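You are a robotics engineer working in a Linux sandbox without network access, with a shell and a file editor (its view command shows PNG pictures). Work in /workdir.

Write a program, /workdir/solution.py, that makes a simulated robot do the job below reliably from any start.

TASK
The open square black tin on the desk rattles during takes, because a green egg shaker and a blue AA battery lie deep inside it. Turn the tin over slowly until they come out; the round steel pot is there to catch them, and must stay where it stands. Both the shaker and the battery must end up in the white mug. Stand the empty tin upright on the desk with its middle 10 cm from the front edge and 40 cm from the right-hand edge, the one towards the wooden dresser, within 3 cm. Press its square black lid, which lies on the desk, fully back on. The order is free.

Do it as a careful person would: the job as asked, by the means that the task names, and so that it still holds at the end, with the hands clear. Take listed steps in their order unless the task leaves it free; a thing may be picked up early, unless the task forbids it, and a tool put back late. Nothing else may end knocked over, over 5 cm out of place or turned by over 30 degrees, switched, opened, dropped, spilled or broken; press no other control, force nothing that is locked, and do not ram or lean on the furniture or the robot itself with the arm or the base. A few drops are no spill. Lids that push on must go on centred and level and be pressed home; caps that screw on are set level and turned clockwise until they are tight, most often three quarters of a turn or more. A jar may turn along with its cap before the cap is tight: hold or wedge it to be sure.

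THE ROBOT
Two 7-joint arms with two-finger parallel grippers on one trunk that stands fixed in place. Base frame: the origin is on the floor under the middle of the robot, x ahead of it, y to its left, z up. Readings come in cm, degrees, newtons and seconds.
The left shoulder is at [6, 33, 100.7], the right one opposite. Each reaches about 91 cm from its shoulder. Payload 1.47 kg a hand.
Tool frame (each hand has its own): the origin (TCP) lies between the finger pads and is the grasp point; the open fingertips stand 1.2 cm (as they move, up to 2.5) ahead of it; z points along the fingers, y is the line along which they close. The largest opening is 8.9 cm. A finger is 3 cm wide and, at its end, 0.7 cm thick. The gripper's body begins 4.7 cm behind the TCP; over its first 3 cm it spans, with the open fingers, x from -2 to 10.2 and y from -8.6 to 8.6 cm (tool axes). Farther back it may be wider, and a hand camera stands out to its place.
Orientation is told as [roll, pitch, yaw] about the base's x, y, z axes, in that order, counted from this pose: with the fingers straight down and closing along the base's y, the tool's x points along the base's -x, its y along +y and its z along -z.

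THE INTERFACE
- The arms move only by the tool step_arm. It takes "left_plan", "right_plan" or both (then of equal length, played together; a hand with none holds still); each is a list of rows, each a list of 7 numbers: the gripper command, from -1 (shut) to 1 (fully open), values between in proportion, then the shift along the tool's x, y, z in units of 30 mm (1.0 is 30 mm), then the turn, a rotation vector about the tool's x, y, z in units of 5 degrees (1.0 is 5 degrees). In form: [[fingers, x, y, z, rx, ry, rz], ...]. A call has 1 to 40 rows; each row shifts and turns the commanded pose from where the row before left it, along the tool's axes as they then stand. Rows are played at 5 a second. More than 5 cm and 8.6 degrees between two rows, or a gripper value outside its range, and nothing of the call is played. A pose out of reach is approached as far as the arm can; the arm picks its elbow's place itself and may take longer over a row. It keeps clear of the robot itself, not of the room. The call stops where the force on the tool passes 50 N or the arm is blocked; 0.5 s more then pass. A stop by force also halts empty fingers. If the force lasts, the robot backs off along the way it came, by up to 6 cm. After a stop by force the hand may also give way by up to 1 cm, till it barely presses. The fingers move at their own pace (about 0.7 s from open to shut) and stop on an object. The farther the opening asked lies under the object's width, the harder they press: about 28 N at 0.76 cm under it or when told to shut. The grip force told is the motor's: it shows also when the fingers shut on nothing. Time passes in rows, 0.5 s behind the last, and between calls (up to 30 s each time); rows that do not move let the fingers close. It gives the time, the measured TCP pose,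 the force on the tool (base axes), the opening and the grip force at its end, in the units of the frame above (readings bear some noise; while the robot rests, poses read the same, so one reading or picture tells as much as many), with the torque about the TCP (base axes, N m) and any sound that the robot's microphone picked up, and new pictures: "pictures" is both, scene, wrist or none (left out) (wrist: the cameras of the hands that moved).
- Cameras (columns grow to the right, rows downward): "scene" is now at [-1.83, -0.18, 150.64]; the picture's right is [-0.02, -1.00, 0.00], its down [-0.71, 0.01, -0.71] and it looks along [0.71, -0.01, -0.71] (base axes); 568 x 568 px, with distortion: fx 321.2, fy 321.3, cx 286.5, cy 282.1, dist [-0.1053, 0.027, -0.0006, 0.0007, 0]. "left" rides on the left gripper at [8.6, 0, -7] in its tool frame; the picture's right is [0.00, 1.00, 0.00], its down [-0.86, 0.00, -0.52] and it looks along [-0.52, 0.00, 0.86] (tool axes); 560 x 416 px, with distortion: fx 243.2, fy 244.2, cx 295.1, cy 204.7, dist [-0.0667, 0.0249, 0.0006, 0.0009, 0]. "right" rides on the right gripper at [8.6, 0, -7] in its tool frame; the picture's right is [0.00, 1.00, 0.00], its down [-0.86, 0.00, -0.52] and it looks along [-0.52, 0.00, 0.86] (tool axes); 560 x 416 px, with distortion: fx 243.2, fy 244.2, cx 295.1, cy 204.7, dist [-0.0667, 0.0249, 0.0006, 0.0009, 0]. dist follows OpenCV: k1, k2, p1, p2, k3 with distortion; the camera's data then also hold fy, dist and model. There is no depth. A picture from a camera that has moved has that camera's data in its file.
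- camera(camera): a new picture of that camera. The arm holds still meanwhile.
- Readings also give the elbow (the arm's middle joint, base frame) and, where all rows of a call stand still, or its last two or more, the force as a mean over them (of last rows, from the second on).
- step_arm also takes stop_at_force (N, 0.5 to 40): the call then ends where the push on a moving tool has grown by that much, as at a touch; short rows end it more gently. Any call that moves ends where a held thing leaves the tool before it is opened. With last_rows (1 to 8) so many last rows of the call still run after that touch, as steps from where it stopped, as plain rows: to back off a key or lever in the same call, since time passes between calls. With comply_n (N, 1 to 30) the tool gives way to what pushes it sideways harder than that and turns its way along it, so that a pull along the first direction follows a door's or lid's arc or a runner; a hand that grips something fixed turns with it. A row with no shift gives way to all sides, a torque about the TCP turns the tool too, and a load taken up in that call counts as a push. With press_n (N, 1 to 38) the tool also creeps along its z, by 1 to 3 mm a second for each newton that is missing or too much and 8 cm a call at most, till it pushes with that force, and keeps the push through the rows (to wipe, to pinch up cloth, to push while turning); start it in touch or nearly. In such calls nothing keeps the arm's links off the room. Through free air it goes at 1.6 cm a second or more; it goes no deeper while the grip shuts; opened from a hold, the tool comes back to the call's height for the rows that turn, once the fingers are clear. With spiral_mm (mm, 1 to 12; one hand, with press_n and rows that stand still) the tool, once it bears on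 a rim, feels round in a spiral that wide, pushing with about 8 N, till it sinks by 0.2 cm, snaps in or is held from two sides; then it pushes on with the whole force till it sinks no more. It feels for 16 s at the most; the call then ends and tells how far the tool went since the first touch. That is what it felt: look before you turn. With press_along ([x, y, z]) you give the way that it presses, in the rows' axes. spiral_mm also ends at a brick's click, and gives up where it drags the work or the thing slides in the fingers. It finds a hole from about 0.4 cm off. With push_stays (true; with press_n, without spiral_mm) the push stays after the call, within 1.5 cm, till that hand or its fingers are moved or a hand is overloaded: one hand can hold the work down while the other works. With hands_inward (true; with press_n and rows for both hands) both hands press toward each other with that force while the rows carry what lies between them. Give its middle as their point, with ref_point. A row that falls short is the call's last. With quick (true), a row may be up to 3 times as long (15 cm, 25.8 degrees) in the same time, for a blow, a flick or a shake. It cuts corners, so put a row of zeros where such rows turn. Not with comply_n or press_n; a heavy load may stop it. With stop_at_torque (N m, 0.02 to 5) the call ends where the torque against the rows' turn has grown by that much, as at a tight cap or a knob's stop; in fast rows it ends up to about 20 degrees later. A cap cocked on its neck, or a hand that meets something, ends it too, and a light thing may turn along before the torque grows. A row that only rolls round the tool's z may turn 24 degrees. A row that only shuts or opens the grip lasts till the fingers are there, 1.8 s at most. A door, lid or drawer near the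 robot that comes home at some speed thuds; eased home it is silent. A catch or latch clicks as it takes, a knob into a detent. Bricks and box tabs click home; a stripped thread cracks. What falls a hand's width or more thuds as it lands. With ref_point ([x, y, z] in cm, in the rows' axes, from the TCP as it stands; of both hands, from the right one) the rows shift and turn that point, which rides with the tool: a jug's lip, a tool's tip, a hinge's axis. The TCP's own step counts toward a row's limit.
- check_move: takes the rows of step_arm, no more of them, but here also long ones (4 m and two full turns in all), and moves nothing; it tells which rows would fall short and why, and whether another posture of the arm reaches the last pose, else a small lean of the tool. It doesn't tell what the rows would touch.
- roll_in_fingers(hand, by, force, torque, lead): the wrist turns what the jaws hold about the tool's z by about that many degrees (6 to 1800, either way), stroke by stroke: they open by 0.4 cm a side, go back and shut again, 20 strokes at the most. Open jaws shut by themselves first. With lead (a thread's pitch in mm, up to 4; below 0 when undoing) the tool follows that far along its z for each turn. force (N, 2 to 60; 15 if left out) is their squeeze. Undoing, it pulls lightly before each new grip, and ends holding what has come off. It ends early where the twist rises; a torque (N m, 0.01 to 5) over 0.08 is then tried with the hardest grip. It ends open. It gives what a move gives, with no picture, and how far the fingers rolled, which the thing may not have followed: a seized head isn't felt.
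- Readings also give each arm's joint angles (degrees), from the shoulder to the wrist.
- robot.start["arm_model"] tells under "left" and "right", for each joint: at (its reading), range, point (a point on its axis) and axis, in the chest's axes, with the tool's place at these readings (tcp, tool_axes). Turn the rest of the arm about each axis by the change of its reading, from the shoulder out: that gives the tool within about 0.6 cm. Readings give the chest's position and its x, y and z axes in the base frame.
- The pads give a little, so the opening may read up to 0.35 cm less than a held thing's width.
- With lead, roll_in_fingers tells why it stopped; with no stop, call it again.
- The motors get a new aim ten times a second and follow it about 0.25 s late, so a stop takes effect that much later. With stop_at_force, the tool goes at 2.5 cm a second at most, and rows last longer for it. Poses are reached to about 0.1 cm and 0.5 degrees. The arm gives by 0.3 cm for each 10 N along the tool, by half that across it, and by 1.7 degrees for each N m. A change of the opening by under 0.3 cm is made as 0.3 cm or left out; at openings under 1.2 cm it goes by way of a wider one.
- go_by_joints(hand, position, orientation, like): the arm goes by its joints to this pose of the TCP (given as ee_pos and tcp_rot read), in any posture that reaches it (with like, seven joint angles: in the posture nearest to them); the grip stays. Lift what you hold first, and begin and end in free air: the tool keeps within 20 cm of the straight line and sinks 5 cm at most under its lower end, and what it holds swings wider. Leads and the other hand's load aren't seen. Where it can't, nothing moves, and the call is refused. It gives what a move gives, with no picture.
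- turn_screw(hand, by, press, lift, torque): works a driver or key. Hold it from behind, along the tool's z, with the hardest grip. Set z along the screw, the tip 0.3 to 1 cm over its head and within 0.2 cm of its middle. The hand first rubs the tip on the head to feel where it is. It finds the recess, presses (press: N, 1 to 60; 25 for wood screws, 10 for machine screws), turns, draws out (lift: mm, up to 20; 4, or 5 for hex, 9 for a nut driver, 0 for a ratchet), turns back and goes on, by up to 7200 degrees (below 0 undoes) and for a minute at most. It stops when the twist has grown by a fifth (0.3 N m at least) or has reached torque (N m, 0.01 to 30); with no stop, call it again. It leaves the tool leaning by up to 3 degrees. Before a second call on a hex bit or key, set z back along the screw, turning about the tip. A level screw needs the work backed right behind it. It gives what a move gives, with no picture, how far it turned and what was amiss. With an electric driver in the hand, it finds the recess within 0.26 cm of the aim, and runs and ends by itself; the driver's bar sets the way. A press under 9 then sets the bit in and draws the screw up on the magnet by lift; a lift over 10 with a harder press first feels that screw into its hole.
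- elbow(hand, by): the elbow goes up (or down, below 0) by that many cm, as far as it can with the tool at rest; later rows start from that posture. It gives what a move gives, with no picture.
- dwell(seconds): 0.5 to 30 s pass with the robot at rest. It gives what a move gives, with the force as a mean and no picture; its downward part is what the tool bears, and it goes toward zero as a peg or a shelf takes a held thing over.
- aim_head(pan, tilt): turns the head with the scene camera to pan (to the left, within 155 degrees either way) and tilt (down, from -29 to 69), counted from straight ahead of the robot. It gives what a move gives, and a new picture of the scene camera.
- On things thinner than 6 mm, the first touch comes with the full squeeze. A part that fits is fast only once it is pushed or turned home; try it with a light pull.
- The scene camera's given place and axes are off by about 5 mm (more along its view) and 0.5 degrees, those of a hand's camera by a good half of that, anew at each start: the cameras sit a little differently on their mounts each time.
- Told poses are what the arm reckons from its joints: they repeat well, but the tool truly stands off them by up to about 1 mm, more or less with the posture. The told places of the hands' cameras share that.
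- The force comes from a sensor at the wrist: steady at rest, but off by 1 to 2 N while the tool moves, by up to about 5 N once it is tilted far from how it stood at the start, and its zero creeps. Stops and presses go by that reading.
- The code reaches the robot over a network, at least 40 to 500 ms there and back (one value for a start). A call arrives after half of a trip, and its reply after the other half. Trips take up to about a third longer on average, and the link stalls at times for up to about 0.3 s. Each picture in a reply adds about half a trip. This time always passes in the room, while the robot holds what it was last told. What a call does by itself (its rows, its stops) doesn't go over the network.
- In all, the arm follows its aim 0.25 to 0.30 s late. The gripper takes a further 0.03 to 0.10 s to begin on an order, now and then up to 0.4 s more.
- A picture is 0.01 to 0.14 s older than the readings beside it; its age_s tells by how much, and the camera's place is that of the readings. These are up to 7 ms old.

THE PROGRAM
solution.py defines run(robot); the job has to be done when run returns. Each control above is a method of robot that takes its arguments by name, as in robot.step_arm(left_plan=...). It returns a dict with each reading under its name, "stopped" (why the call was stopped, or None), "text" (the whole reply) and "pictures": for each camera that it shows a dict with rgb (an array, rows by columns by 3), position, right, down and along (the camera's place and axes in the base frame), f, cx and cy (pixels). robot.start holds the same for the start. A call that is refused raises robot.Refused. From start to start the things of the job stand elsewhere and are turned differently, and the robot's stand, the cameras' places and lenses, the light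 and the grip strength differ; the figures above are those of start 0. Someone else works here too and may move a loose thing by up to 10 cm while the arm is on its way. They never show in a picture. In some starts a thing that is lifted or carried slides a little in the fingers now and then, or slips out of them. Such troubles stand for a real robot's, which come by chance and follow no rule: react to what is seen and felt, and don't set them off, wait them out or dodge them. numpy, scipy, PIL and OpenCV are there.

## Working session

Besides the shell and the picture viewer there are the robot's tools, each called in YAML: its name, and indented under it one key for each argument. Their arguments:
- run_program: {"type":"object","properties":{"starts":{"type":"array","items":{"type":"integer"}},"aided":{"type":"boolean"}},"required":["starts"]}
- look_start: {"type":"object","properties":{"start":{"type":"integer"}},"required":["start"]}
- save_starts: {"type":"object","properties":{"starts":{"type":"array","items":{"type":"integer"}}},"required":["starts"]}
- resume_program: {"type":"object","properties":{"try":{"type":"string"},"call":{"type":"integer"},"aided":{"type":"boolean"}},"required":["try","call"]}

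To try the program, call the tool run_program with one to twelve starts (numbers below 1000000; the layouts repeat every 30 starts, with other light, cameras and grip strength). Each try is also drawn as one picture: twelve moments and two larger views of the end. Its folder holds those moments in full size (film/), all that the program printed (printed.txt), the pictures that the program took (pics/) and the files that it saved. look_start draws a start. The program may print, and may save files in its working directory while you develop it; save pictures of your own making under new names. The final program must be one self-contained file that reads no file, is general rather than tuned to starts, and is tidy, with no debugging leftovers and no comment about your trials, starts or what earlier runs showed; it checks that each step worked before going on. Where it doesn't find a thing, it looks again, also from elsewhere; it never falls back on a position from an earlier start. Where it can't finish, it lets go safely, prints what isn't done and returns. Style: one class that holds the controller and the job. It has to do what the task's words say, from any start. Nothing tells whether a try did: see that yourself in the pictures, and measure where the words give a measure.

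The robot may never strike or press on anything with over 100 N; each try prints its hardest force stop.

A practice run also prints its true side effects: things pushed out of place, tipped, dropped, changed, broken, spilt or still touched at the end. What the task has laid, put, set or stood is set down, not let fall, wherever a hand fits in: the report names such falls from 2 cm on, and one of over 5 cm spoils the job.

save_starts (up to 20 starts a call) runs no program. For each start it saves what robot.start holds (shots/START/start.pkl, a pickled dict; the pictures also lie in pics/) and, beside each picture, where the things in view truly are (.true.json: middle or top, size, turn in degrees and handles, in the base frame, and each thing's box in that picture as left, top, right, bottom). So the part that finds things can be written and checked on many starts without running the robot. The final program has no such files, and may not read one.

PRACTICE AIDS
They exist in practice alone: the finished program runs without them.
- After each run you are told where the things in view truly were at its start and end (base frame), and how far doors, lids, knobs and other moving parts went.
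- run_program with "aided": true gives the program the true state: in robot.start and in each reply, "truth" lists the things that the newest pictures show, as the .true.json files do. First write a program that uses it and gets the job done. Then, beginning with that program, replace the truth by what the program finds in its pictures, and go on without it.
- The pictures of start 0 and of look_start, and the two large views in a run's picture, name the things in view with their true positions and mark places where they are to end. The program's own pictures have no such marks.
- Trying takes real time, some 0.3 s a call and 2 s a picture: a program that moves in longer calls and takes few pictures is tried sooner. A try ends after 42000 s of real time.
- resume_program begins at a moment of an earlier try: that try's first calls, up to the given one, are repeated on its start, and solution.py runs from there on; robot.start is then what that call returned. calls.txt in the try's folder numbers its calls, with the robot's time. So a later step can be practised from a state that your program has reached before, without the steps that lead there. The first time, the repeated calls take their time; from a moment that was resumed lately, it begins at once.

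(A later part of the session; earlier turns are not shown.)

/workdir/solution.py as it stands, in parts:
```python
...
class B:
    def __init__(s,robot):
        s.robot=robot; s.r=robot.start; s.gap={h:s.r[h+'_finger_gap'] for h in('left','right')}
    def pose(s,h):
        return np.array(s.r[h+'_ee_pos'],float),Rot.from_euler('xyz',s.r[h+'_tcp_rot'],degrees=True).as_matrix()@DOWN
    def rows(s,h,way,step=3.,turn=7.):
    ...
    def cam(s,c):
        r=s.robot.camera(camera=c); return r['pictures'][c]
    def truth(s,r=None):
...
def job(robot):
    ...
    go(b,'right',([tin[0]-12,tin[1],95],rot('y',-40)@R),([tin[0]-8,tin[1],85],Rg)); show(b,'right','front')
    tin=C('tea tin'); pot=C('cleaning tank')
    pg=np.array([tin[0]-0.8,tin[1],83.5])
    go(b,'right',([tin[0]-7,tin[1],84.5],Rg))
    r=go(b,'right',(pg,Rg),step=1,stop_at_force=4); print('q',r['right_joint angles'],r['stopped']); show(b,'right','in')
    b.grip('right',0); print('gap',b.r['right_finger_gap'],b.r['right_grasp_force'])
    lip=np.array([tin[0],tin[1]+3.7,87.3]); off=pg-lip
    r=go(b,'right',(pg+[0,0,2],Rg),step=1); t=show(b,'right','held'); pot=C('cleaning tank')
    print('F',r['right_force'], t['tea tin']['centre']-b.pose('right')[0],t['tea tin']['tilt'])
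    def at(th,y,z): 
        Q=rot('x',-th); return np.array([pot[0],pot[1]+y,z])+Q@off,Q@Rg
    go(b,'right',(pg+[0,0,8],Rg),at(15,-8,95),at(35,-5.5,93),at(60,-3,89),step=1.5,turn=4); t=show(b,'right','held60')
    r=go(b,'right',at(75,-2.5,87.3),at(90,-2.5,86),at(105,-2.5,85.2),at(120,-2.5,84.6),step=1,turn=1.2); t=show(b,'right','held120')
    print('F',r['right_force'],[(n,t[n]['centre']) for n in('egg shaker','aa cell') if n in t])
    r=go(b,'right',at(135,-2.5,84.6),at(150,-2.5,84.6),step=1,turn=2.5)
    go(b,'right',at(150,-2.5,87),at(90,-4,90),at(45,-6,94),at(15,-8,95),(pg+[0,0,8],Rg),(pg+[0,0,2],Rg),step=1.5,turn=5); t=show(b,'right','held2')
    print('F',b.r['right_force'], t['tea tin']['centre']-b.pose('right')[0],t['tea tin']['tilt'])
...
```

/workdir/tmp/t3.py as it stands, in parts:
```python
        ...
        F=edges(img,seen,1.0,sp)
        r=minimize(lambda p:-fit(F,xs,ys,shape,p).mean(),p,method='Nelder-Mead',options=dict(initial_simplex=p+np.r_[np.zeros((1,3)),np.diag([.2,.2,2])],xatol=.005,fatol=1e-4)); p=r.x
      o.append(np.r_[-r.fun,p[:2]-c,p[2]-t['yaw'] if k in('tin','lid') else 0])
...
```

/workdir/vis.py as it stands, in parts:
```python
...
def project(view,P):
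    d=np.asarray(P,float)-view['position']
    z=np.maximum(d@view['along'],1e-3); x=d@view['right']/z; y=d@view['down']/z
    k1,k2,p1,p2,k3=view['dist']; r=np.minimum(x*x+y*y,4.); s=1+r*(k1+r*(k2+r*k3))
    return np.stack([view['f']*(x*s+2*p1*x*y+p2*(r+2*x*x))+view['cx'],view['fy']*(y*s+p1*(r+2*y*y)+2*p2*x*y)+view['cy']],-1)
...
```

View /workdir/tmp/a.png

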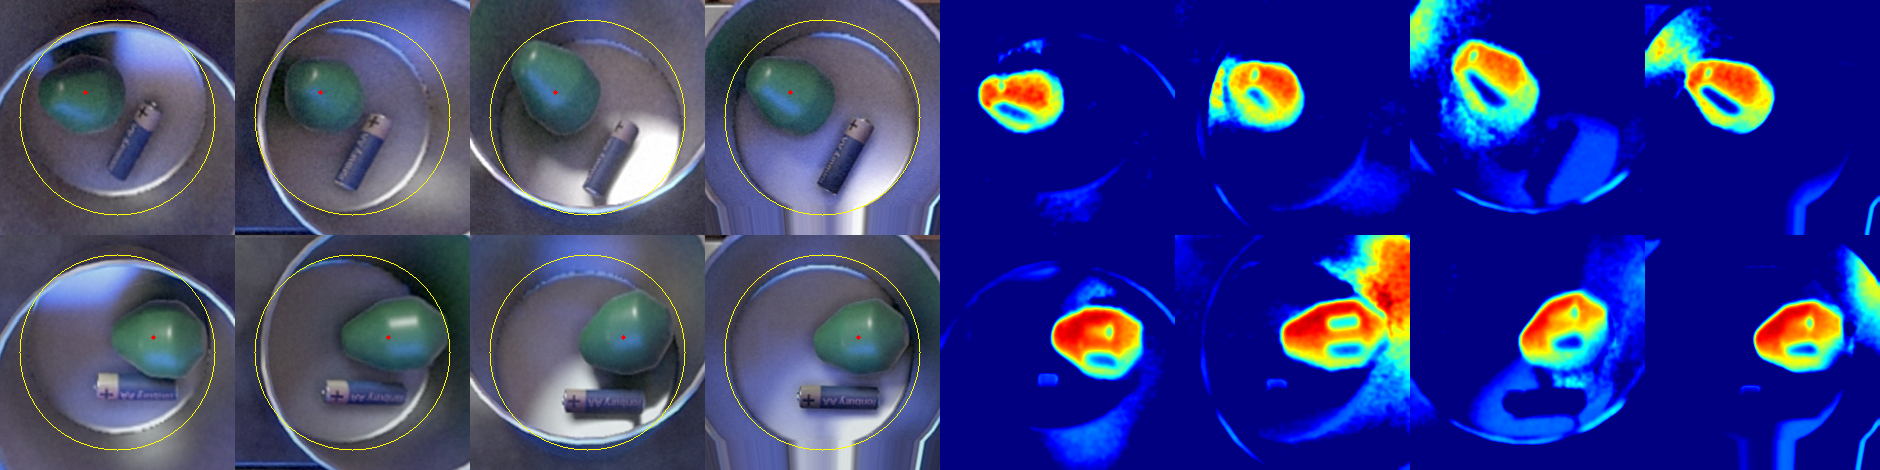

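```bash
cd /workdir && cat > main.py <<'E'
"""Pour a tin out into a pot, move its contents to a mug, then place and close the tin.

Lengths are in cm, angles in degrees and forces in N, all in the robot's base frame.
"""
import itertools

import cv2
import numpy as np
from scipy import ndimage, optimize
from scipy.spatial.transform import Rotation

DESK = 76.0
TIN_TOP, TIN_WIDTH = DESK + 11.3, 7.4
LID_TOP, LID_WIDTH = DESK + 1.8, 8.2
POT_TOP, POT_FLOOR, POT_INSIDE = DESK + 7.6, DESK + 0.35, 5.9
MUG_TOP = DESK + 9.5
RADIUS = {'shaker': 2.15, 'battery': 0.71}
GOAL_FROM_FRONT, GOAL_FROM_RIGHT = 10.0, 40.0

# Height of each thing's top outline, and its contours as (half length, half width, corner radius).
OUTLINES = {
    'pot': (POT_TOP, [(6.18, 6.18, 6.18)]),
    'mug': (MUG_TOP, [(3.87, 3.87, 3.87)]),
    'tin': (TIN_TOP, [(3.63, 3.63, 1.45)]),
    'lid': (LID_TOP, [(3.66, 3.66, 1.45), (3.25, 3.25, 1.05)]),
}
FOOT = {'pot': 6.2, 'mug': 3.9, 'tin': 3.7, 'lid': 3.8}
SURE = {'pot': 0.5, 'mug': 0.5, 'tin': 0.55, 'lid': 0.42}

OPEN = 8.9
SHOULDER = {'left': np.array([6.0, 33.0, 100.7]), 'right': np.array([6.0, -33.0, 100.7])}
CAMERA = np.array([8.6, 0.0, -7.0])
UP = np.array([0.0, 0.0, 1.0])
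TRAVEL = TIN_TOP + 6.5
POURING_POSTURE = [10, 30, 22, 130, -160, 68, 155]
REACHING_POSTURE = [40, 10, -18, 100, 0, 70, 20]


class Trouble(Exception):
    """A step did not work."""


def turn(axis, degrees):
    if isinstance(axis, str):
        axis = np.eye(3)['xyz'.index(axis)]
    axis = np.asarray(axis, float)
    return Rotation.from_rotvec(axis / np.linalg.norm(axis) * np.radians(degrees)).as_matrix()


def fingers_down(yaw, forward=0.0):
    """Tool axes with the fingers down; at yaw 180 the camera is on the far side and `forward` raises it."""
    return turn('z', yaw) @ turn('y', forward) @ np.diag([-1.0, 1.0, -1.0])


def wrap(angle, period):
    return (angle + period / 2) % period - period / 2


def heading(degrees):
    return np.array([np.cos(np.radians(degrees)), np.sin(np.radians(degrees))])


def spin(points, degrees):
    c, s = heading(degrees)
    return points @ np.array([[c, s], [-s, c]])


def project(view, points):
    d = np.asarray(points, float) - view['position']
    depth = np.maximum(d @ view['along'], 1e-3)
    x, y = d @ view['right'] / depth, d @ view['down'] / depth
    k1, k2, p1, p2, k3 = view['dist']
    r = np.minimum(x * x + y * y, 4.0)
    s = 1 + r * (k1 + r * (k2 + r * k3))
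    u = x * s + 2 * p1 * x * y + p2 * (r + 2 * x * x)
    v = y * s + p1 * (r + 2 * y * y) + 2 * p2 * x * y
    return np.stack([view['f'] * u + view['cx'], view['fy'] * v + view['cy']], -1)


def flatten(view, z, centre, half, cell):
    """The picture as it falls on a level plane: colours, where it is seen, and each cell's x, y."""
    ticks = [c + cell * np.arange(-round(h / cell), round(h / cell) + 1)
             for c, h in zip(centre, np.broadcast_to(half, 2))]
    grid = np.stack(np.meshgrid(*ticks, indexing='ij'), -1)
    uv = project(view, np.dstack([grid, np.full(grid.shape[:2], z)])).astype(np.float32)
    seen = ((uv > 2) & (uv < np.array(view['rgb'].shape[1::-1]) - 3)).all(-1)
    image = cv2.remap(view['rgb'].astype(np.float32), uv[..., 0], uv[..., 1], cv2.INTER_CUBIC,
                      borderMode=cv2.BORDER_REPLICATE)
    return np.maximum(image, 0), seen, grid


def edge_field(image, seen, spread):
    """Edge directions as doubled angles, of length near 1 wherever an edge stands out of the grain."""
    a, b = np.gradient(cv2.GaussianBlur(np.sqrt(image + 8), (0, 0), 0.9), axis=(0, 1))
    power = (a * a + b * b).sum(-1)
    grain = 3 * np.median(power[seen]) + 1e-6 if seen.any() else 1.0
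    field = np.dstack([(a * a - b * b).sum(-1), (2 * a * b).sum(-1)]) * (seen / (power + grain))[..., None]
    return cv2.GaussianBlur(field.astype(np.float32), (0, 0), spread)


def contour(rings, count=96):
    """Evenly spaced points of rounded rectangles, and the angles of their normals."""
    t = np.linspace(0, 2 * np.pi, 721) + 1e-4
    way = np.stack([np.cos(t), np.sin(t)], -1)
    points, normals = [], []
    for a, b, r in rings:
        ring = np.sign(way) * [a - r, b - r] + r * way
        run = np.r_[0, np.cumsum(np.linalg.norm(np.diff(ring, axis=0), axis=1))]
        at = (np.arange(count) + 0.5) / count * run[-1]
        points.append(np.stack([np.interp(at, run, ring[:, k]) for k in (0, 1)], -1))
        normals.append(np.interp(at, run, t))
    return np.concatenate(points), np.concatenate(normals)


def match_everywhere(field, shape, yaws, cell):
    """How well the shape lies on the edges, for each yaw and cell."""
    points, normals = shape
    half = int(np.linalg.norm(points, axis=1).max() / cell) + 2
    scores = []
    for yaw in yaws:
        cells = tuple(np.rint(spin(points, yaw) / cell).astype(int).T + half)
        score = 0
        for k, part in enumerate((np.cos, np.sin)):
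            kernel = np.zeros((2 * half + 1,) * 2, np.float32)
            np.add.at(kernel, cells, part(2 * (normals + np.radians(yaw))) / len(normals))
            score = score + cv2.filter2D(field[..., k].copy(), -1, kernel, borderType=cv2.BORDER_CONSTANT)
        scores.append(score)
    return np.array(scores)


def match_finely(view, z, shape, place, free_size=False):
    """Refine (x, y, yaw), and if asked the size, of a shape on a level plane; gives score and those four."""
    points, normals = shape
    cell = 0.06
    image, seen, grid = flatten(view, z, place[:2], np.linalg.norm(points, axis=1).max() + 2, cell)
    best = np.r_[place[:3], 1.0]

    def misfit(p):
        at = ((spin(points, p[2]) * (p[3] if free_size else 1) + p[:2] - grid[0, 0]) / cell).T
        angle = 2 * (normals + np.radians(p[2]))
        return -np.mean(sum(ndimage.map_coordinates(field[..., k], at, order=1) * part(angle)
                            for k, part in enumerate((np.cos, np.sin))))

    for spread in (4.0, 1.8):
        field = edge_field(image, seen, spread)
        simplex = best + np.r_[np.zeros((1, 4)), np.diag([0.15, 0.15, 2, 0.02])]
        best = optimize.minimize(misfit, best, method='Nelder-Mead',
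                                 options=dict(initial_simplex=simplex, xatol=0.004, fatol=1e-4)).x
    return -misfit(best), best


def finger_tip(gap):
    """How far the fingertips stand ahead of the TCP at this opening."""
    return float(np.interp(gap, [0, 3, 4.3, 6, 7.4, 8.9], [2.48, 2.5, 2.38, 2.15, 1.8, 1.25]))


def hand_points(gap):
    """Points on the outside of the gripper and its camera, in the tool frame."""
    def link(ys, zs):
        return [np.interp(gap, [0, 1.4, 3, 4.3, 6, 7.4, 8.9], v) for v in (ys, zs)]

    pad, tip = gap / 2, finger_tip(gap)
    knuckle = tip - 4.55
    linkage = [(pad + 1.7, knuckle + 0.4),
               link([3.1, 4.0, 4.7, 5.35, 6.1, 6.9, 7.7], [-3.05, -3.0, -3.15, -3.4, -3.7, -4.15, -4.75]),
               link([5.0, 5.6, 6.3, 6.95, 7.5, 8.1, 8.6], [-3.45, -3.7, -3.95, -4.35, -4.85, -5.5, -6.3]),
               link([5.2, 5.88, 6.6, 7.15, 7.75, 8.2, 8.65], [-3.85, -4.15, -4.55, -4.9, -5.4, -6.0, -6.7]),
               link([5.0, 5.35, 5.45, 5.5, 5.5, 5.5, 5.5], [-5.0, -5.3, -6.0, -6.8, -7.4, -8.0, -8.4])]
    profiles = [([(pad, tip), (pad + 0.7, tip), (pad + 0.7, tip - 3.9)], 1.5),
                ([(pad + 1.35, tip - 0.9), (pad + 1.35, knuckle + 0.6)], 1.1),
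                ([(pad + 1.5, knuckle + 0.55), (pad + 1.85, knuckle)], 1.5),
                (linkage, 0.65)]
    points = []
    for corners, half in profiles:
        for a, b in zip(corners, corners[1:]):
            for y, z in np.linspace(a, b, int(np.hypot(*np.subtract(a, b)) / 0.35) + 2):
                points += [(i * half, j * y, z) for i in (-1, 1) for j in (-1, 1)]
    t = np.linspace(0, 2 * np.pi, 20, endpoint=False)
    box = [np.sign(v) * np.sqrt(np.abs(v)) for v in (np.cos(t), np.sin(t))]
    for z, x, y in ((-4.5, 1.8, 4.2), (-5, 2.2, 4.9), (-5.6, 2.35, 5.25), (-7, 2.5, 5.2), (-9, 2.7, 5.15),
                    (-11, 3.0, 5.0), (-14, 3.2, 4.6)):
        points += list(zip(x * box[0], y * box[1], z + 0 * t))
    mounts = [(5, -9), (5.8, -8), (6.6, -7), (7.4, -6.2), (8.2, -5.5), (9, -4.7), (10.2, -7),
              (-5.5, -7.5), (-4.4, -7.5), (-3.3, -7.5), (-5.5, -11.8)]
    return np.array(points + [(x, y, z) for x, z in mounts for y in (-1.7, 0, 1.7)])


class TinJob:
    def __init__(self, robot):
        self.robot = robot
        self.state = robot.start
        self.opening = {hand: OPEN for hand in SHOULDER}
        self.camera_error = {hand: np.zeros(6) for hand in SHOULDER}
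        self.at = {}
        self.front = self.goal = None

    def note(self, *words):
        pass

    # ---- moving ----

    def pose(self, hand):
        axes = Rotation.from_euler('xyz', self.state[hand + '_tcp_rot'], degrees=True).as_matrix()
        return np.array(self.state[hand + '_ee_pos'], float), axes @ fingers_down(0)

    def gap(self, hand):
        return self.state[hand + '_finger_gap']

    def off_by(self, hand, p, R):
        here, axes = self.pose(hand)
        return np.linalg.norm(here - p), np.degrees(Rotation.from_matrix(axes.T @ R).magnitude())

    def rows(self, hand, way, step, swing):
        p, R = self.pose(hand)
        fingers = self.opening[hand] / OPEN * 2 - 1
        rows = []
        for target, axes in way:
            shift, spin_by = np.asarray(target) - p, Rotation.from_matrix(R.T @ axes).as_rotvec()
            count = int(max(np.linalg.norm(shift) / step, np.degrees(np.linalg.norm(spin_by)) / swing)) + 1
            for _ in range(count):
                rows.append([float(v) for v in (fingers, *(R.T @ shift / count / 3),
                                                *(np.degrees(spin_by) / count / 5))])
                R = R @ Rotation.from_rotvec(spin_by / count).as_matrix()
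            p = p + shift
        return rows

    def play(self, hand, way, step=3.0, swing=7.0, **options):
        """Send the hand through the poses; gives the reason if it was stopped."""
        rows = self.rows(hand, way, step, swing)
        for first in range(0, len(rows), 40):
            self.state = self.robot.step_arm(**{hand + '_plan': rows[first:first + 40]}, **options)
            if self.state['stopped']:
                break
        return self.state['stopped']

    def move(self, hand, *way, within=0.5, **pace):
        """A move through free air, repeated until the hand is there."""
        for attempt in range(4):
            stopped = self.play(hand, way[-1:] if attempt else way, **pace)
            if stopped:
                raise Trouble(f'the {hand} hand was stopped: {stopped}')
            distance, angle = self.off_by(hand, *way[-1])
            if distance < within and angle < 4 * within:
                return
            if distance > 4 or angle > 12:
                break
        if distance > 0.5 or angle > 2:
            raise Trouble(f'the {hand} hand did not reach {np.round(way[-1][0], 1)}')

    def feel(self, hand, p, R, force, step=0.3):
        """Move gently; tells whether something was touched on the way."""
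        return bool(self.play(hand, [(p, R)], step=step, stop_at_force=force))

    def shift(self, hand, by, **pace):
        p, R = self.pose(hand)
        self.move(hand, (p + by, R), **pace)

    def grip(self, hand, opening):
        self.opening[hand] = opening
        self.state = self.robot.step_arm(**{hand + '_plan': [[opening / OPEN * 2 - 1] + [0] * 6]})
        return self.gap(hand)

    @staticmethod
    def spare_reach(hand, p, R):
        to_wrist = p - 24.7 * R[:, 2] - SHOULDER[hand]
        along = to_wrist @ R[:, 2]
        return 64.9 - np.hypot(along, np.linalg.norm(to_wrist - along * R[:, 2]) - 7.6)

    def facing(self, hand, point, yaw, distance):
        """A pose with the fingers pointing at the point, leaning only as far as the reach needs."""
        away = np.cross(point - SHOULDER[hand], UP)
        for lean in range(0, 45, 3):
            R = turn(away, lean) @ fingers_down(yaw)
            if self.spare_reach(hand, point - distance * R[:, 2], R) > 3:
                break
        return point - distance * R[:, 2], R

    def travel(self, hand, p, R, height=TRAVEL, **pace):
        """Up to a safe height, across while turning the way that the wrist allows, and down."""
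        here, axes = self.pose(hand)
        middle = 172 if hand == 'left' else -172
        first, last = [wrap(np.degrees(np.arctan2(-a[0, 1], a[1, 1])) - middle, 360) for a in (axes, R)]
        start, end = np.r_[here[:2], max(here[2], height)], np.r_[p[:2], max(p[2], height)]
        way = [(start, axes)]
        if abs(last - first) > 100:
            for part in (1 / 3, 2 / 3):
                way.append(self.facing(hand, start + part * (end - start), middle + first + part * (last - first), 0))
        self.move(hand, *way, (end, R), (p, R), **pace)

    def change_posture(self, p, R, like):
        angles = Rotation.from_matrix(R @ fingers_down(0)).as_euler('xyz', degrees=True)
        self.state = self.robot.go_by_joints(hand='right', position=[float(v) for v in p],
                                             orientation=[float(v) for v in angles], like=like)
        self.move('right', (p, R))

    def park(self, hand):
        spot = [46.0, 40.0, 104.0] if hand == 'left' else [46.0, self.goal[1] - 11, 104.0]
        self.travel(hand, np.array(spot), fingers_down(180))

    # ---- seeing ----

    def look(self, hand):
        view = dict(self.robot.camera(camera=hand)['pictures'][hand])
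        view['tool'] = self.pose(hand)[1]
        return self.corrected(view, self.camera_error[hand])

    @staticmethod
    def corrected(view, error):
        """The view with its camera shifted (cm) and turned (degrees) in the tool's axes."""
        twist = Rotation.from_rotvec(view['tool'] @ np.radians(error[3:])).as_matrix()
        axes = {name: twist @ view[name] for name in ('right', 'down', 'along')}
        return {**view, **axes, 'position': view['position'] + view['tool'] @ error[:3]}

    def search(self, name, views, centre, half):
        """The best place for a thing in these views, clear of the other things."""
        z, rings = OUTLINES[name]
        yaws = np.arange(-45, 45, 5) if name in ('tin', 'lid') else [0]
        total = 0
        for view in views:
            image, seen, grid = flatten(view, z, centre, np.add(half, FOOT[name] + 1), 0.2)
            scores = match_everywhere(edge_field(image, seen, 0.8), contour(rings), yaws, 0.2)
            total = total + (ndimage.maximum_filter(scores, (1, 5, 5)) + scores / 4 if len(views) > 1 else scores)
        for other, place in self.at.items():
            if other != name:
                total[:, np.linalg.norm(grid - place[:2], axis=-1) < FOOT[name] + FOOT[other] - 1] = 0
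        k, i, j = np.unravel_index(total.argmax(), total.shape)
        return np.r_[grid[i, j], yaws[k]]

    def measure(self, name, view, centre, half):
        z, rings = OUTLINES[name]
        score, place = match_finely(view, z, contour(rings), self.search(name, [view], centre, half))
        return score, np.r_[place[:2], wrap(place[2], 90) if name in ('tin', 'lid') else 0]

    def survey(self):
        views = []
        for hand, y in (('left', 24.0), ('right', -14.0)):
            self.travel(hand, np.array([50.0, y, 108.0]), fingers_down(0))
            views.append(self.look(hand))
        for name in OUTLINES:
            self.at[name] = self.search(name, views, (64, 5), (12, 42))

    def find(self, name, hand, yaw=180):
        """Look at a thing from close above; look around if it is not where it was last seen."""
        z = OUTLINES[name][0]
        distance = max(TRAVEL + 1 - z, 8)
        last = self.at[name][:2]
        detours = [(0, 0, 0), (0, 0, 7), (-3, 9, 7), (-3, -9, 7), (6, 0, 7)]
        for dx, dy, higher in detours:
            spot, half = last + [dx, dy], 12
            for _ in range(3):
                self.travel(hand, *self.facing(hand, np.r_[spot, z], yaw, distance + higher))
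                view = self.look(hand)
                score, place = self.measure(name, view, spot, half)
                self.note('see', name, view, score, place)
                if score < SURE[name] - 0.1:
                    break
                if np.linalg.norm(place[:2] - spot) < 2 and not higher:
                    if score < SURE[name]:
                        break
                    self.at[name] = place
                    return view
                spot, half, higher = place[:2], 4, 0
        raise Trouble(f'the {name} was not found')

    def calibrate(self, hand, name, yaws):
        """Find how the camera sits on its mount, from one rim seen from several sides."""
        z, rings = OUTLINES[name]
        shape = contour(rings, 48)

        def rim(p):
            return np.c_[spin(shape[0], p[2]) * p[3] + p[:2], np.full(len(shape[0]), z)]

        def misfit(x):
            parts = [(project(self.corrected(view, x[:6]), rim(np.r_[x[6:], fit[2], 1])) - project(view, rim(fit)))
                     for view, fit in sightings]
            return np.r_[np.ravel(parts) / 7, x[:6] / 0.3 * 0.7]

        for _ in range(3):
            sightings = []
            for yaw in yaws:
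                view = self.find(name, hand, yaw)
                sightings.append((view, match_finely(view, z, contour(rings), self.at[name], True)[1]))
            result = optimize.least_squares(misfit, np.r_[np.zeros(6), self.at[name][:2]])
            error = 7 * np.sqrt(np.mean(result.fun[:-6] ** 2))
            self.note('calibrated', hand, result.x, error)
            if error < 1.5 and np.abs(result.x[:6]).max() < 1.2:
                self.camera_error[hand] = result.x[:6]
                self.at[name][:2] = result.x[6:]
                return
            yaws = yaws[::-1]
        raise Trouble(f'the {hand} camera gave no consistent views of the {name}')

    def find_desk_edges(self):
        """The desk is grey-blue; the floor and the dresser beyond its edges are brown."""
        tin = self.at['tin']
        for side, yaw in ((-10, 180), (-13, 200), (-6, 215)):
            self.travel('right', *self.facing('right', np.array([tin[0] - 5, tin[1] + side, 100.0]), yaw, 0))
            view = self.look('right')
            image, seen, grid = flatten(view, DESK, (62, -35), (20, 32), 0.25)
            warmth = np.where(seen, (image[..., 0] - image[..., 2]) / (image[..., 0] + image[..., 2] + 10), np.nan)
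            xs, ys = grid[:, 0, 0], grid[0, :, 1]
            front, front_step = self.strongest_step(warmth[:, np.abs(ys - tin[1] - side) < 16], xs)
            right, right_step = self.strongest_step(warmth[(xs > front + 1) & (xs < front + 14)].T, ys)
            self.note('desk', view, front, right, front_step, right_step)
            if min(front_step, right_step) > 0.08:
                self.front = front
                self.goal = np.array([front + GOAL_FROM_FRONT, right + GOAL_FROM_RIGHT])
                return
        raise Trouble('the edges of the desk were not found')

    @staticmethod
    def strongest_step(warmth, ticks):
        """The row where warmth drops most all along it, and by how much."""
        band = sum(np.roll(warmth, k, 0) - np.roll(warmth, -k, 0) for k in range(1, 5)) / 4
        steps = np.percentile(np.nan_to_num(band[4:-4]), 35, axis=1) if band.size else np.zeros(1)
        return ticks[4 + steps.argmax()], steps.max()

    def look_down(self, centre):
        """Two views with the left camera straight above a spot."""
        R = fingers_down(180, 20)
        views = []
        for side in (-2.0, 2.0):
            self.travel('left', np.array([centre[0], centre[1] + side, TRAVEL + 7]) - R @ CAMERA, R, height=0)
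            views.append(self.look('left'))
        return views

    def see_shaker(self, views, centre, within, floor):
        """Middle of the shaker's thick end and the direction of its length, or None."""
        cell, masks = 0.06, []
        for view in views:
            image, seen, grid = flatten(view, floor + RADIUS['shaker'], centre, within + 1, cell)
            r, g, b = np.moveaxis(cv2.GaussianBlur(image, (0, 0), 1.5), -1, 0)
            green = (g - np.maximum(r, (r + b) / 2)) / (g + 10) > 0.1
            masks.append(green & seen & (np.linalg.norm(grid - centre[:2], axis=-1) < within))
        mask = ndimage.binary_opening(ndimage.binary_fill_holes(np.all(masks, 0)), iterations=5)
        labels, count = ndimage.label(mask)
        if not count:
            return None
        blob = np.argwhere(labels == np.bincount(labels[mask]).argmax()).astype(np.int32)
        body = cv2.fillConvexPoly(np.zeros(mask.shape, np.uint8), cv2.convexHull(blob[:, ::-1].copy()), 1)
        if not 9 < body.sum() * cell ** 2 < 28:
            return None
        depth = ndimage.distance_transform_edt(body) * cell
        axis = np.linalg.eigh(np.cov(grid[body > 0].T))[1][:, 1]
        return np.r_[grid[depth > depth.max() - 0.1].mean(0), np.degrees(np.arctan2(axis[1], axis[0]))]

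    def see_battery(self, views, centre, within, floor):
        """Middle and direction of the battery, or None."""
        z, shape, yaws = floor + RADIUS['battery'], contour([(2.48, 0.7, 0.15)]), np.arange(0, 180, 4)
        total = 0
        for view in views:
            image, seen, grid = flatten(view, z, centre, within + 3, 0.1)
            total = total + match_everywhere(edge_field(image, seen, 1.0), shape, yaws, 0.1)
        total[:, np.linalg.norm(grid - centre[:2], axis=-1) > within - 1] = 0
        k, i, j = np.unravel_index(total.argmax(), total.shape)
        fits = [match_finely(view, z, shape, np.r_[grid[i, j], yaws[k]]) for view in views]
        score, place = [np.mean(part, 0) for part in zip(*fits)]
        self.note('battery score', score)
        return place[:3] if score > 0.45 else None

    def see_in_pot(self, item):
        pot = self.at['pot']
        views = self.look_down(pot)
        score, place = self.measure('pot', views[-1], pot[:2], 3)
        if score < SURE['pot'] or np.linalg.norm(place[:2] - pot[:2]) > 1:
            self.find('pot', 'left')
            views = self.look_down(self.at['pot'])
        pot = self.at['pot'] = np.mean([self.measure('pot', view, self.at['pot'][:2], 1)[1] for view in views], 0)
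        see = self.see_shaker if item == 'shaker' else self.see_battery
        place = see(views, pot, POT_INSIDE + 0.1, POT_FLOOR)
        self.note('item', item, views, place)
        return place

    # ---- pouring ----

    def holding(self, hand, width, what):
        if abs(self.gap(hand) - width) > 0.45:
            raise Trouble(f'the {what} is not in the fingers')

    def pour(self):
        self.find('tin', 'right')
        tin, pot = self.at['tin'], self.at['pot']
        ready = np.array([52.0, tin[1], 100.0]), fingers_down(180, 60)
        self.travel('right', ready[0], fingers_down(180, 15))
        self.change_posture(*ready, POURING_POSTURE)
        R = fingers_down(180 + tin[2], 78)
        ahead = np.r_[heading(tin[2]), 0]
        grasp = np.r_[tin[:2], TIN_TOP - 3.8] - 0.8 * ahead
        before = grasp - 7 * ahead + 1.5 * UP
        self.move('right', (before - 3 * ahead + 6 * UP, R), (before, R), within=0.2)
        view = self.look('right')
        score, place = self.measure('tin', view, tin[:2], 3)
        self.note('see', 'tin', view, score, place)
        if score < SURE['tin'] - 0.15 or np.linalg.norm(place[:2] - tin[:2]) > 0.8:
            raise Trouble('the tin has been moved')
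        if self.feel('right', grasp, R, 4, step=0.6):
            raise Trouble('the fingers met something beside the tin')
        self.grip('right', 0)
        self.holding('right', TIN_WIDTH, 'tin')
        level = fingers_down(180, 78)
        from_lip = np.array([-0.8, -TIN_WIDTH / 2, -3.8])

        def tipped(angle, beside, above):
            roll = turn('x', -angle)
            return np.array([pot[0], pot[1] + beside, POT_TOP + above]) + roll @ from_lip, roll @ level

        self.move('right', (grasp + 2 * UP, R), step=1)
        self.note('held', self.look('right'))
        self.move('right', (grasp + 8 * UP, R), tipped(15, -8, 11.4), tipped(35, -5.5, 9.4), tipped(60, -3, 5.4),
                  step=1.5, swing=4)
        self.note('held', self.look('right'))
        self.move('right', tipped(75, -2.5, 3.7), tipped(90, -2.5, 2.4), tipped(105, -2.5, 1.6),
                  tipped(120, -2.5, 1), step=1, swing=1.2)
        self.move('right', tipped(135, -2.5, 1), tipped(150, -2.5, 1), step=1, swing=2.5)
        self.note('held', self.look('right'))
        self.move('right', tipped(150, -2.5, 3.4), tipped(90, -4, 6.4), tipped(45, -6, 10.4), tipped(15, -8, 11.4),
                  (grasp + 8 * UP, R), (grasp + 3 * UP, R), step=1.5, swing=5)
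        self.note('held', self.look('right'))
        self.feel('right', grasp - UP, R, 4)
        self.grip('right', OPEN)
        self.move('right', (before, R), (before - 3 * ahead + 6 * UP, R), ready)
        self.change_posture(ready[0], fingers_down(180, 15), REACHING_POSTURE)

    # ---- from the pot to the mug ----

    def clearance(self, points):
        """How far sets of points stay from the pot, the tin and the mug, and whether they are high enough."""
        z = points[..., 2]
        r = np.linalg.norm(points[..., :2] - self.at['pot'][:2], axis=-1)
        inside, above = POT_INSIDE - r, z - POT_TOP
        room = np.where((inside > 0) & (above > 0), np.hypot(inside, above), np.maximum(inside, above))
        room = np.where(inside < -1.5, z - POT_TOP + 1.5, room)
        for name, radius in (('tin', 5.3), ('mug', 8.0)):
            beside = np.linalg.norm(points[..., :2] - self.at[name][:2], axis=-1) - radius
            room = np.minimum(room, np.maximum(beside, z - OUTLINES[name][0] - 0.7))
        return np.where((z > POT_FLOOR).all(-1), room.min(-1), -1)

    def best_reach(self, point, yaws, gap, bites, slides):
        """The pose whose fingertips get deepest past the point without touching anything."""
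        hand, tip, best = hand_points(gap), finger_tip(gap), None
        for (yaw, cost), roll, pitch in itertools.product(yaws, range(-28, 29, 4), range(-35, 36, 7)):
            yaw %= 360
            R = turn('z', yaw) @ turn('x', roll) @ turn('y', pitch) @ fingers_down(0)
            if not 25 < yaw < 320 or R[2, 2] > -0.78 or self.spare_reach('left', point - 10 * R[:, 2], R) < 1:
                continue
            for slide in slides:
                base = cost + 0.004 * (abs(roll) + abs(pitch)) + 0.1 * abs(slide)
                if best and bites[0] + 0.3 - base < best[0]:
                    continue
                places = point + np.r_[heading(yaw), 0] * slide + np.outer(bites - tip, R[:, 2])
                room = self.clearance(places[:, None] + hand @ R.T)
                worth = np.where(room > 0.05, bites + np.minimum(room, 0.3) - base, -np.inf)
                k = worth.argmax()
                if np.isfinite(worth[k]) and (best is None or worth[k] > best[0]):
                    best = worth[k], places[k], R, bites[k], slide
        return best and best[1:]

    def pick(self, item, place):
        """Take the thing out of the pot; gives its place in the tool frame, or None if it is out of the fingers' reach."""
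        point = np.r_[place[:2], POT_FLOOR + RADIUS[item]]
        if item == 'shaker':
            gap, deepest, least, skews, slides = 5.0, 0.8, 0.3, (0, -18, 18), (0, -0.6, 0.6)
        else:
            gap, deepest, least, skews, slides = 2.1, 0.5, 0.1, (0,), (0, -0.7, 0.7)
        yaws = [(place[2] + side + skew, 0.006 * abs(skew)) for side in (0, 180) for skew in skews]
        plan = self.best_reach(point, yaws, gap, np.arange(deepest, least - 0.01, -0.1), slides)
        self.note('plan', item, place - self.at['pot'], plan)
        if plan is None:
            return None
        p, R = plan[:2]
        self.grip('left', gap)
        self.travel('left', p - 10 * R[:, 2], R, height=POT_TOP + 7.5)
        self.move('left', (p - 3.5 * R[:, 2], R), step=1, within=0.1, stop_at_force=6)
        self.feel('left', p, R, 3)
        self.note('short', item, (p - self.pose('left')[0]) @ R)
        self.grip('left', 0)
        here, axes = self.pose('left')
        self.move('left', (here - 2 * R[:, 2], R), step=0.7)
        self.note('lifted', item)
        self.move('left', (here - 9 * R[:, 2], R), step=1.5)
        return axes.T @ (point - here) * [1, 0, 1]

    def roll_inward(self, item, place):
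        """Roll the thing under the shut fingertips to where the fingers fit round it."""
        offset = place[:2] - self.at['pot'][:2]
        across = heading(place[2] + 90)
        if across @ offset < 0:
            across = -across
        wanted = 0.5 if item == 'shaker' else 2.4
        by = float(np.clip(wanted - across @ offset, -2, 2))
        way = np.r_[across * np.sign(by), 0]
        top = np.r_[place[:2], POT_FLOOR + 2 * RADIUS[item]]
        yaw = np.degrees(np.arctan2(way[1], way[0]))
        hand = hand_points(0)
        options = []
        for back, side, lean in itertools.product(np.arange(1.0, -1.1, -0.2), (0, 180), (0, 4, 8)):
            R = turn(np.cross(UP, way), lean) @ fingers_down(yaw + side)
            p = top - back * way - finger_tip(0) * R[:, 2]
            stroke = 2 * min(abs(by), 1.3 - back * -1)
            if (25 < (yaw + side) % 360 < 320 and self.spare_reach('left', p + 8 * UP, R) > 0.5
                    and self.clearance(np.array([p, p + stroke * way])[:, None] + hand @ R.T).min() > 0.1):
                options.append((stroke - 0.05 * lean - 0.1 * abs(back), p, R, stroke))
        if not options:
            raise Trouble(f'the {item} cannot be reached in the pot')
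        _, p, R, stroke = max(options, key=lambda option: option[0])
        self.note('roll', item, offset, by, stroke)
        self.grip('left', 0)
        self.travel('left', p + 9 * UP, R, height=POT_TOP + 7.5)
        self.move('left', (p + 1.2 * UP, R), step=1, within=0.1, stop_at_force=6)
        if self.feel('left', p - 0.7 * UP, R, 1.5, step=0.1):
            self.play('left', [(self.pose('left')[0] + stroke * way, R)], step=0.12, press_n=3,
                      press_along=[float(v) for v in R.T @ -UP])
        here = self.pose('left')[0]
        self.move('left', (here + 3 * UP, R), step=0.4, within=3)
        self.move('left', (here + 10 * UP, R))

    def put_in_mug(self, item, held):
        width = 2 * RADIUS[item]
        self.holding('left', width, item)
        R = self.pose('left')[1]
        R = fingers_down(np.degrees(np.arctan2(-R[0, 1], R[1, 1])))
        over = np.r_[self.at['mug'][:2], MUG_TOP + RADIUS[item] + 1.5] - R @ held
        self.travel('left', over, R, height=over[2], within=0.15, step=2)
        self.holding('left', width, item)
        self.note('carry', item, self.look('left'))
        self.feel('left', over - 8 * UP, R, 2)
        self.note('release', item, self.pose('left')[0][2])
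        self.shift('left', 0.15 * UP)
        self.grip('left', width + 0.6)
        self.shift('left', 8 * UP, step=1.5)
        self.grip('left', OPEN)

    def transfer(self, item):
        for _ in range(8):
            self.find('mug', 'left')
            place = self.see_in_pot(item)
            if place is None:
                raise Trouble(f'the {item} is not in the pot')
            held = self.pick(item, place)
            if held is None:
                self.roll_inward(item, place)
            elif abs(self.gap('left') - 2 * RADIUS[item]) < 0.45:
                return self.put_in_mug(item, held)
            self.grip('left', OPEN)
        raise Trouble(f'the {item} could not be taken out of the pot')

    # ---- the tin and its lid ----

    def from_above(self, place, z):
        return np.r_[place[:2], z], fingers_down(180 + place[2], 12)

    def take(self, name, width, z):
        self.find(name, 'right')
        p, R = self.from_above(self.at[name], z)
        self.travel('right', p + 5 * UP, R, within=0.12)
        if self.feel('right', p, R, 3, step=0.5):
            raise Trouble(f'the fingers met the {name}')
        self.grip('right', 0)
        self.holding('right', width, name)

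    def place_tin(self):
        self.take('tin', TIN_WIDTH, TIN_TOP - 1.3)
        self.shift('right', 0.8 * UP, step=0.5)
        p, R = self.from_above(np.r_[self.goal, 0], TIN_TOP - 1.3)
        self.move('right', (p + 0.8 * UP, R), step=1, swing=4, within=0.1)
        self.feel('right', p - 0.5 * UP, R, 3, step=0.1)
        self.note('tin down', self.pose('right')[0] - p)
        self.grip('right', OPEN)
        self.shift('right', 5 * UP, step=1.5)
        self.find('tin', 'right')

    def close_tin(self):
        grip_z = LID_TOP + 0.45
        self.take('lid', LID_WIDTH, grip_z)
        self.shift('right', 2 * UP, step=0.7)
        tin = self.at['tin']
        p, R = self.from_above(tin, grip_z + TIN_TOP - DESK)
        self.travel('right', p + [-5, 0, 4], R, height=p[2] + 3, step=2)
        self.note('lid held', self.look('right'))
        for dx, dy in [(0, 0)] + [(d * s, 0) for d in (0.12, 0.24, 0.36) for s in (1, -1)]:
            aim = p + [dx, dy, 0]
            self.move('right', (aim + 0.7 * UP, R), step=1, within=0.05)
            self.note('lid over', self.look('right'))
            touched = self.feel('right', aim - 0.8 * UP, R, 4, step=0.1)
            self.note('peck', dx, dy, touched, self.pose('right')[0] - aim)
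            if self.pose('right')[0][2] < p[2] - 0.55:
                break
            self.shift('right', 0.6 * UP, step=0.5)
        else:
            raise Trouble('the lid does not go on')
        self.feel('right', aim - 1.7 * UP, R, 12, step=0.1)
        self.note('peck', dx, dy, touched, self.pose('right')[0] - aim)
        self.grip('right', OPEN)
        self.shift('right', 5 * UP, step=1.5)
        self.grip('right', 0)
        tips = np.r_[tin[:2], TIN_TOP + 0.3] - R @ [-1.5, 0, finger_tip(0)]
        self.move('right', (tips + 1.5 * UP, R), within=0.15)
        for force in (3, 25, 38, 3):
            self.feel('right', tips - 2 * UP, R, force, step=0.1)
            self.note('press', force, self.pose('right')[0] - tips, self.state['right_force'])
            if force == 38:
                self.move('right', (tips + UP, R), step=0.5)
        self.move('right', (tips + 5 * UP, R))
        self.grip('right', OPEN)

    def run(self):
        self.survey()
        self.calibrate('left', 'pot', (20, 100, 180, 260))
        self.find('mug', 'left')
        self.park('left')
        self.calibrate('right', 'tin', (-20, -100, -180, -250))
        self.find_desk_edges()
        self.pour()
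        self.park('right')
        for item in RADIUS:
            self.transfer(item)
        self.park('left')
        self.place_tin()
        self.close_tin()
        self.park('right')


def run(robot):
    TinJob(robot).run()
E
cat > dbg.py <<'E'


# ======== debugging layer ========
import pickle, traceback
np.set_printoptions(precision=2, suppress=True, linewidth=200)
NAMES={'tin':'tea tin','pot':'cleaning tank','mug':'mug','lid':'lid','shaker':'egg shaker','battery':'aa cell'}
class Spy:
    def __init__(s,robot):
        s._r=robot; s.start=robot.start; s.Refused=robot.Refused; s.T={}; s.log=open('log.txt','w'); s.n=0; s.job=None; s.take(robot.start); s.el=0
    def say(s,*a,loud=False):
        t=' '.join(str(round(float(x),2)) if isinstance(x,(float,np.floating)) else str(x) for x in a); s.log.write(f'[{s.n}] {t}\n'); s.log.flush()
        if loud: print(f'[{s.n}]',t)
    def take(s,r):
        for t in r.get('truth') or []:
            n=t['name']; o=s.T.get(n)
            if o and n in('tea tin','lid','cleaning tank','mug') and s.job and min(s.job.opening['right'],8)==8 and o.get('free') and np.linalg.norm(np.subtract(o['centre'],t['centre']))>0.6:
                s.say('MOVED',n,o['centre'],o['yaw'],'->',t['centre'],t['yaw'],t['tilt'],'seen',o['n'],loud=True)
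            s.T[n]={**t,'free':True,'n':s.n}
        if s.job and s.job.opening['right']<8:
            for n in('tea tin','lid'):
                if n in s.T: s.T[n]['free']=False
    def __getattr__(s,k):
        f=getattr(s._r,k)
        def g(**kw):
            r=f(**kw); s.n+=1; s.take(r)
            if k!='camera':
                h='left' if 'left_plan' in kw or kw.get('hand')=='left' else 'right'
                heard=[l for l in r['text'].split('\n') if l.startswith('heard')]
                s.say('  ',k[:4],h[0],np.array(r[h+'_ee_pos']),np.round(r[h+'_tcp_rot']),'g',r[h+'_finger_gap'],'F',np.round(r[h+'_force'],1),'q',np.round(r[h+'_joint angles']).astype(int),'el',np.round(r[h+'_elbow']).astype(int),r['stopped'] or '',*heard)
                if r['stopped'] and 'stop_at_force' not in kw: s.say('STOP',r['stopped'],loud=True)
                if any('thud' in x for x in heard): s.say(*heard,loud=True)
            return r
        return g
    def where(s,name):
        t=s.T.get(NAMES[name])
        if not t: return np.zeros(3)
        c=np.array(t['centre'][:2])
        if name=='mug' and t.get('handles'):
            h=np.array(t['handles'][0][:2])-c; c=c-1.9*h/np.linalg.norm(h)
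        return np.r_[c,t['yaw']]
class Dbg(TinJob):
    DATA=[]
    def keep(s,tag,views,**k):
        s.DATA.append(dict(tag=tag,views=views,n=s.robot.n,truth={n:dict(s.robot.T[n]) for n in list(NAMES.values())+['desk top'] if n in s.robot.T},at={a:b.copy() for a,b in s.at.items()},pose={h:s.pose(h) for h in SHOULDER},**k))
    def note(s,tag,*a):
        S=s.robot
        if tag=='see':
            name,view,score,place=a; e=place-S.where(name); e[2]=wrap(e[2],90) if name in('tin','lid') else 0
            S.say('see',name,score,'err',e); s.keep('see '+name,[view],place=place)
        elif tag=='item':
            name,views,place=a; s.keep('item '+name,views,place=place); t=S.T.get(NAMES[name],{})
            S.say('item',name,None if place is None else place-S.where(name),'true',S.where(name)-S.where('pot')*[1,1,0],t.get('centre',[0,0,0])[2],t.get('tilt'),'pot err',(s.at['pot']-S.where('pot'))[:2])
        elif tag=='desk':
            t=S.T.get('desk top',{'top':[0,0]}); S.say('desk err',a[1]-(t['top'][0]-7),a[2]-(t['top'][1]-52),*a[3:]); s.keep('desk',[a[0]])
        elif tag=='plan':
            p=a[2]; S.say('plan',a[0],a[1],p and (Rotation.from_matrix(p[1]@fingers_down(0)).as_euler('xyz',degrees=True).round(),round(float(p[2]),2),p[3]))
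        elif a and isinstance(a[-1],dict):
            s.keep(tag,[a[-1]]); n={'held':'tin','carry':a[0]}.get(tag,'lid'); h='left' if tag=='carry' else 'right'; p,R=s.pose(h); t=S.T.get(NAMES[n])
            S.say(tag,n,t and (R.T@(t['centre']-p),t['tilt'],S.n-t['n']),*([S.where('lid')-S.where('tin')] if n=='lid' else []))
        else: S.say(tag,*a)
    def look(s,hand):
        v=TinJob.look(s,hand)
        if not s.at: s.keep('survey',[v])
        return v
def run(robot):
    spy=Spy(robot); job=spy.job=Dbg(spy)
    try: ENTRY(job)
    except Exception as e:
        spy.say('FAILED',repr(e),loud=True); spy.say(traceback.format_exc())
    finally: pickle.dump(Dbg.DATA,open('data.pkl','wb'))
def ENTRY(job): job.run()
E
cat main.py dbg.py > solution.py; python -c "import solution"
```

```text
(no output)
```

run_program:
  starts: [1]
  aided: true

```text
start 1: the program ran to its end; ended at 117 s after 57 calls; force stops 0; side effects: none; picture: runs/011_start1/film.png
truly, at the start (base frame, cm): tea tin middle [72.0, -12.0, 81.6], turned -90.0 degrees; cleaning tank middle [72.1, 10.7, 79.8], turned 95.0 degrees; desk top top [69.5, 8.5, 76.0], turned -90.0 degrees; mug middle [67.3, 27.8, 80.7], turned 85.0 degrees; acoustic guitar a string tuning peg middle [46.9, -39.9, 108.4], turned to 0.0 degrees (shut -720.0, open 720.0); acoustic guitar low e tuning peg middle [46.0, -39.4, 104.5], turned to 0.0 degrees (shut -720.0, open 720.0); acoustic guitar d string tuning peg middle [47.9, -40.3, 112.4], turned to 0.0 degrees (shut -720.0, open 720.0); acoustic guitar b string tuning peg middle [42.5, -50.4, 108.4], turned to -0.0 degrees (shut -720.0, open 720.0); acoustic guitar high e tuning peg middle [41.6, -49.9, 104.4], turned to -0.0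 degrees (shut -720.0, open 720.0); acoustic guitar g string tuning peg middle [43.5, -50.8, 112.3], turned to -0.0 degrees (shut -720.0, open 720.0)
truly, at the end (base frame, cm): tea tin middle [72.0, -12.0, 81.6], turned -90.0 degrees; cleaning tank middle [72.3, 10.7, 79.8], turned 95.0 degrees; desk top top [69.5, 8.5, 76.0], turned -90.0 degrees; egg shaker middle [74.5, 8.2, 78.3], turned -93.0 degrees; mug middle [67.3, 27.8, 80.7], turned 85.0 degrees; aa cell middle [70.6, 12.1, 77.1], turned 43.0 degrees; acoustic guitar low e tuning peg middle [46.0, -39.4, 104.5], turned to 0.0 degrees (shut -720.0, open 720.0); acoustic guitar a string tuning peg middle [46.9, -39.9, 108.4], turned to 0.0 degrees (shut -720.0, open 720.0); acoustic guitar d string tuning peg middle [47.9, -40.3, 112.4], turned to 0.0 degrees (shut -720.0, open 720.0); click fader middle [85.5, 0.9, 80.2], slid to -0.0 (shut 0.0, open 10.0); desk pull-out board middle [84.0, 10.0, 71.7], slid to 0.0 (shut 0.0, open 26.0); acoustic guitar high e tuning peg middle [41.6, -49.9, 104.4], turned to -0.0 degrees (shut -720.0, open 720.0); acoustic guitar b string tuning peg middle [42.5, -50.4, 108.4], turned to -0.0 degrees (shut -720.0, open 720.0); acoustic guitar g string tuning peg middle [43.5, -50.8, 112.3], turned to -0.0 degrees (shut -720.0, open 720.0); fader controller middle [95.5, 3.2, 79.0], turned -88.0 degrees; lid middle [73.0, -24.0, 76.9], turned -90.0 degrees
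truly, parts that move: acoustic guitar a string tuning peg turns from -720 (shut) to 720 (open) degrees: 0 at the start, 0 to 0 on the way, 0 at the end; acoustic guitar low e tuning peg turns from -720 (shut) to 720 (open) degrees: 0 at the start, 0 to 0 on the way, 0 at the end; acoustic guitar d string tuning peg turns from -720 (shut) to 720 (open) degrees: 0 at the start, 0 to 0 on the way, 0 at the end; acoustic guitar b string tuning peg turns from -720 (shut) to 720 (open) degrees: -0 at the start, -0 to -0 on the way, -0 at the end; acoustic guitar high e tuning peg turns from -720 (shut) to 720 (open) degrees: -0 at the start, -0 to -0 on the way, -0 at the end; acoustic guitar g string tuning peg turns from -720 (shut) to 720 (open) degrees: -0 at the start, -0 to -0 on the way, -0 at the end; click fader slides from 0 (shut) to 100 (open) mm: -0 at the start, -0 to -0 on the way, -0 at the end; bass fader slides from 0 (shut) to 100 (open) mm: 45 at the start, 45 to 45 on the way, 45 at the end
[57] FAILED Trouble('the shaker cannot be reached in the pot')
```

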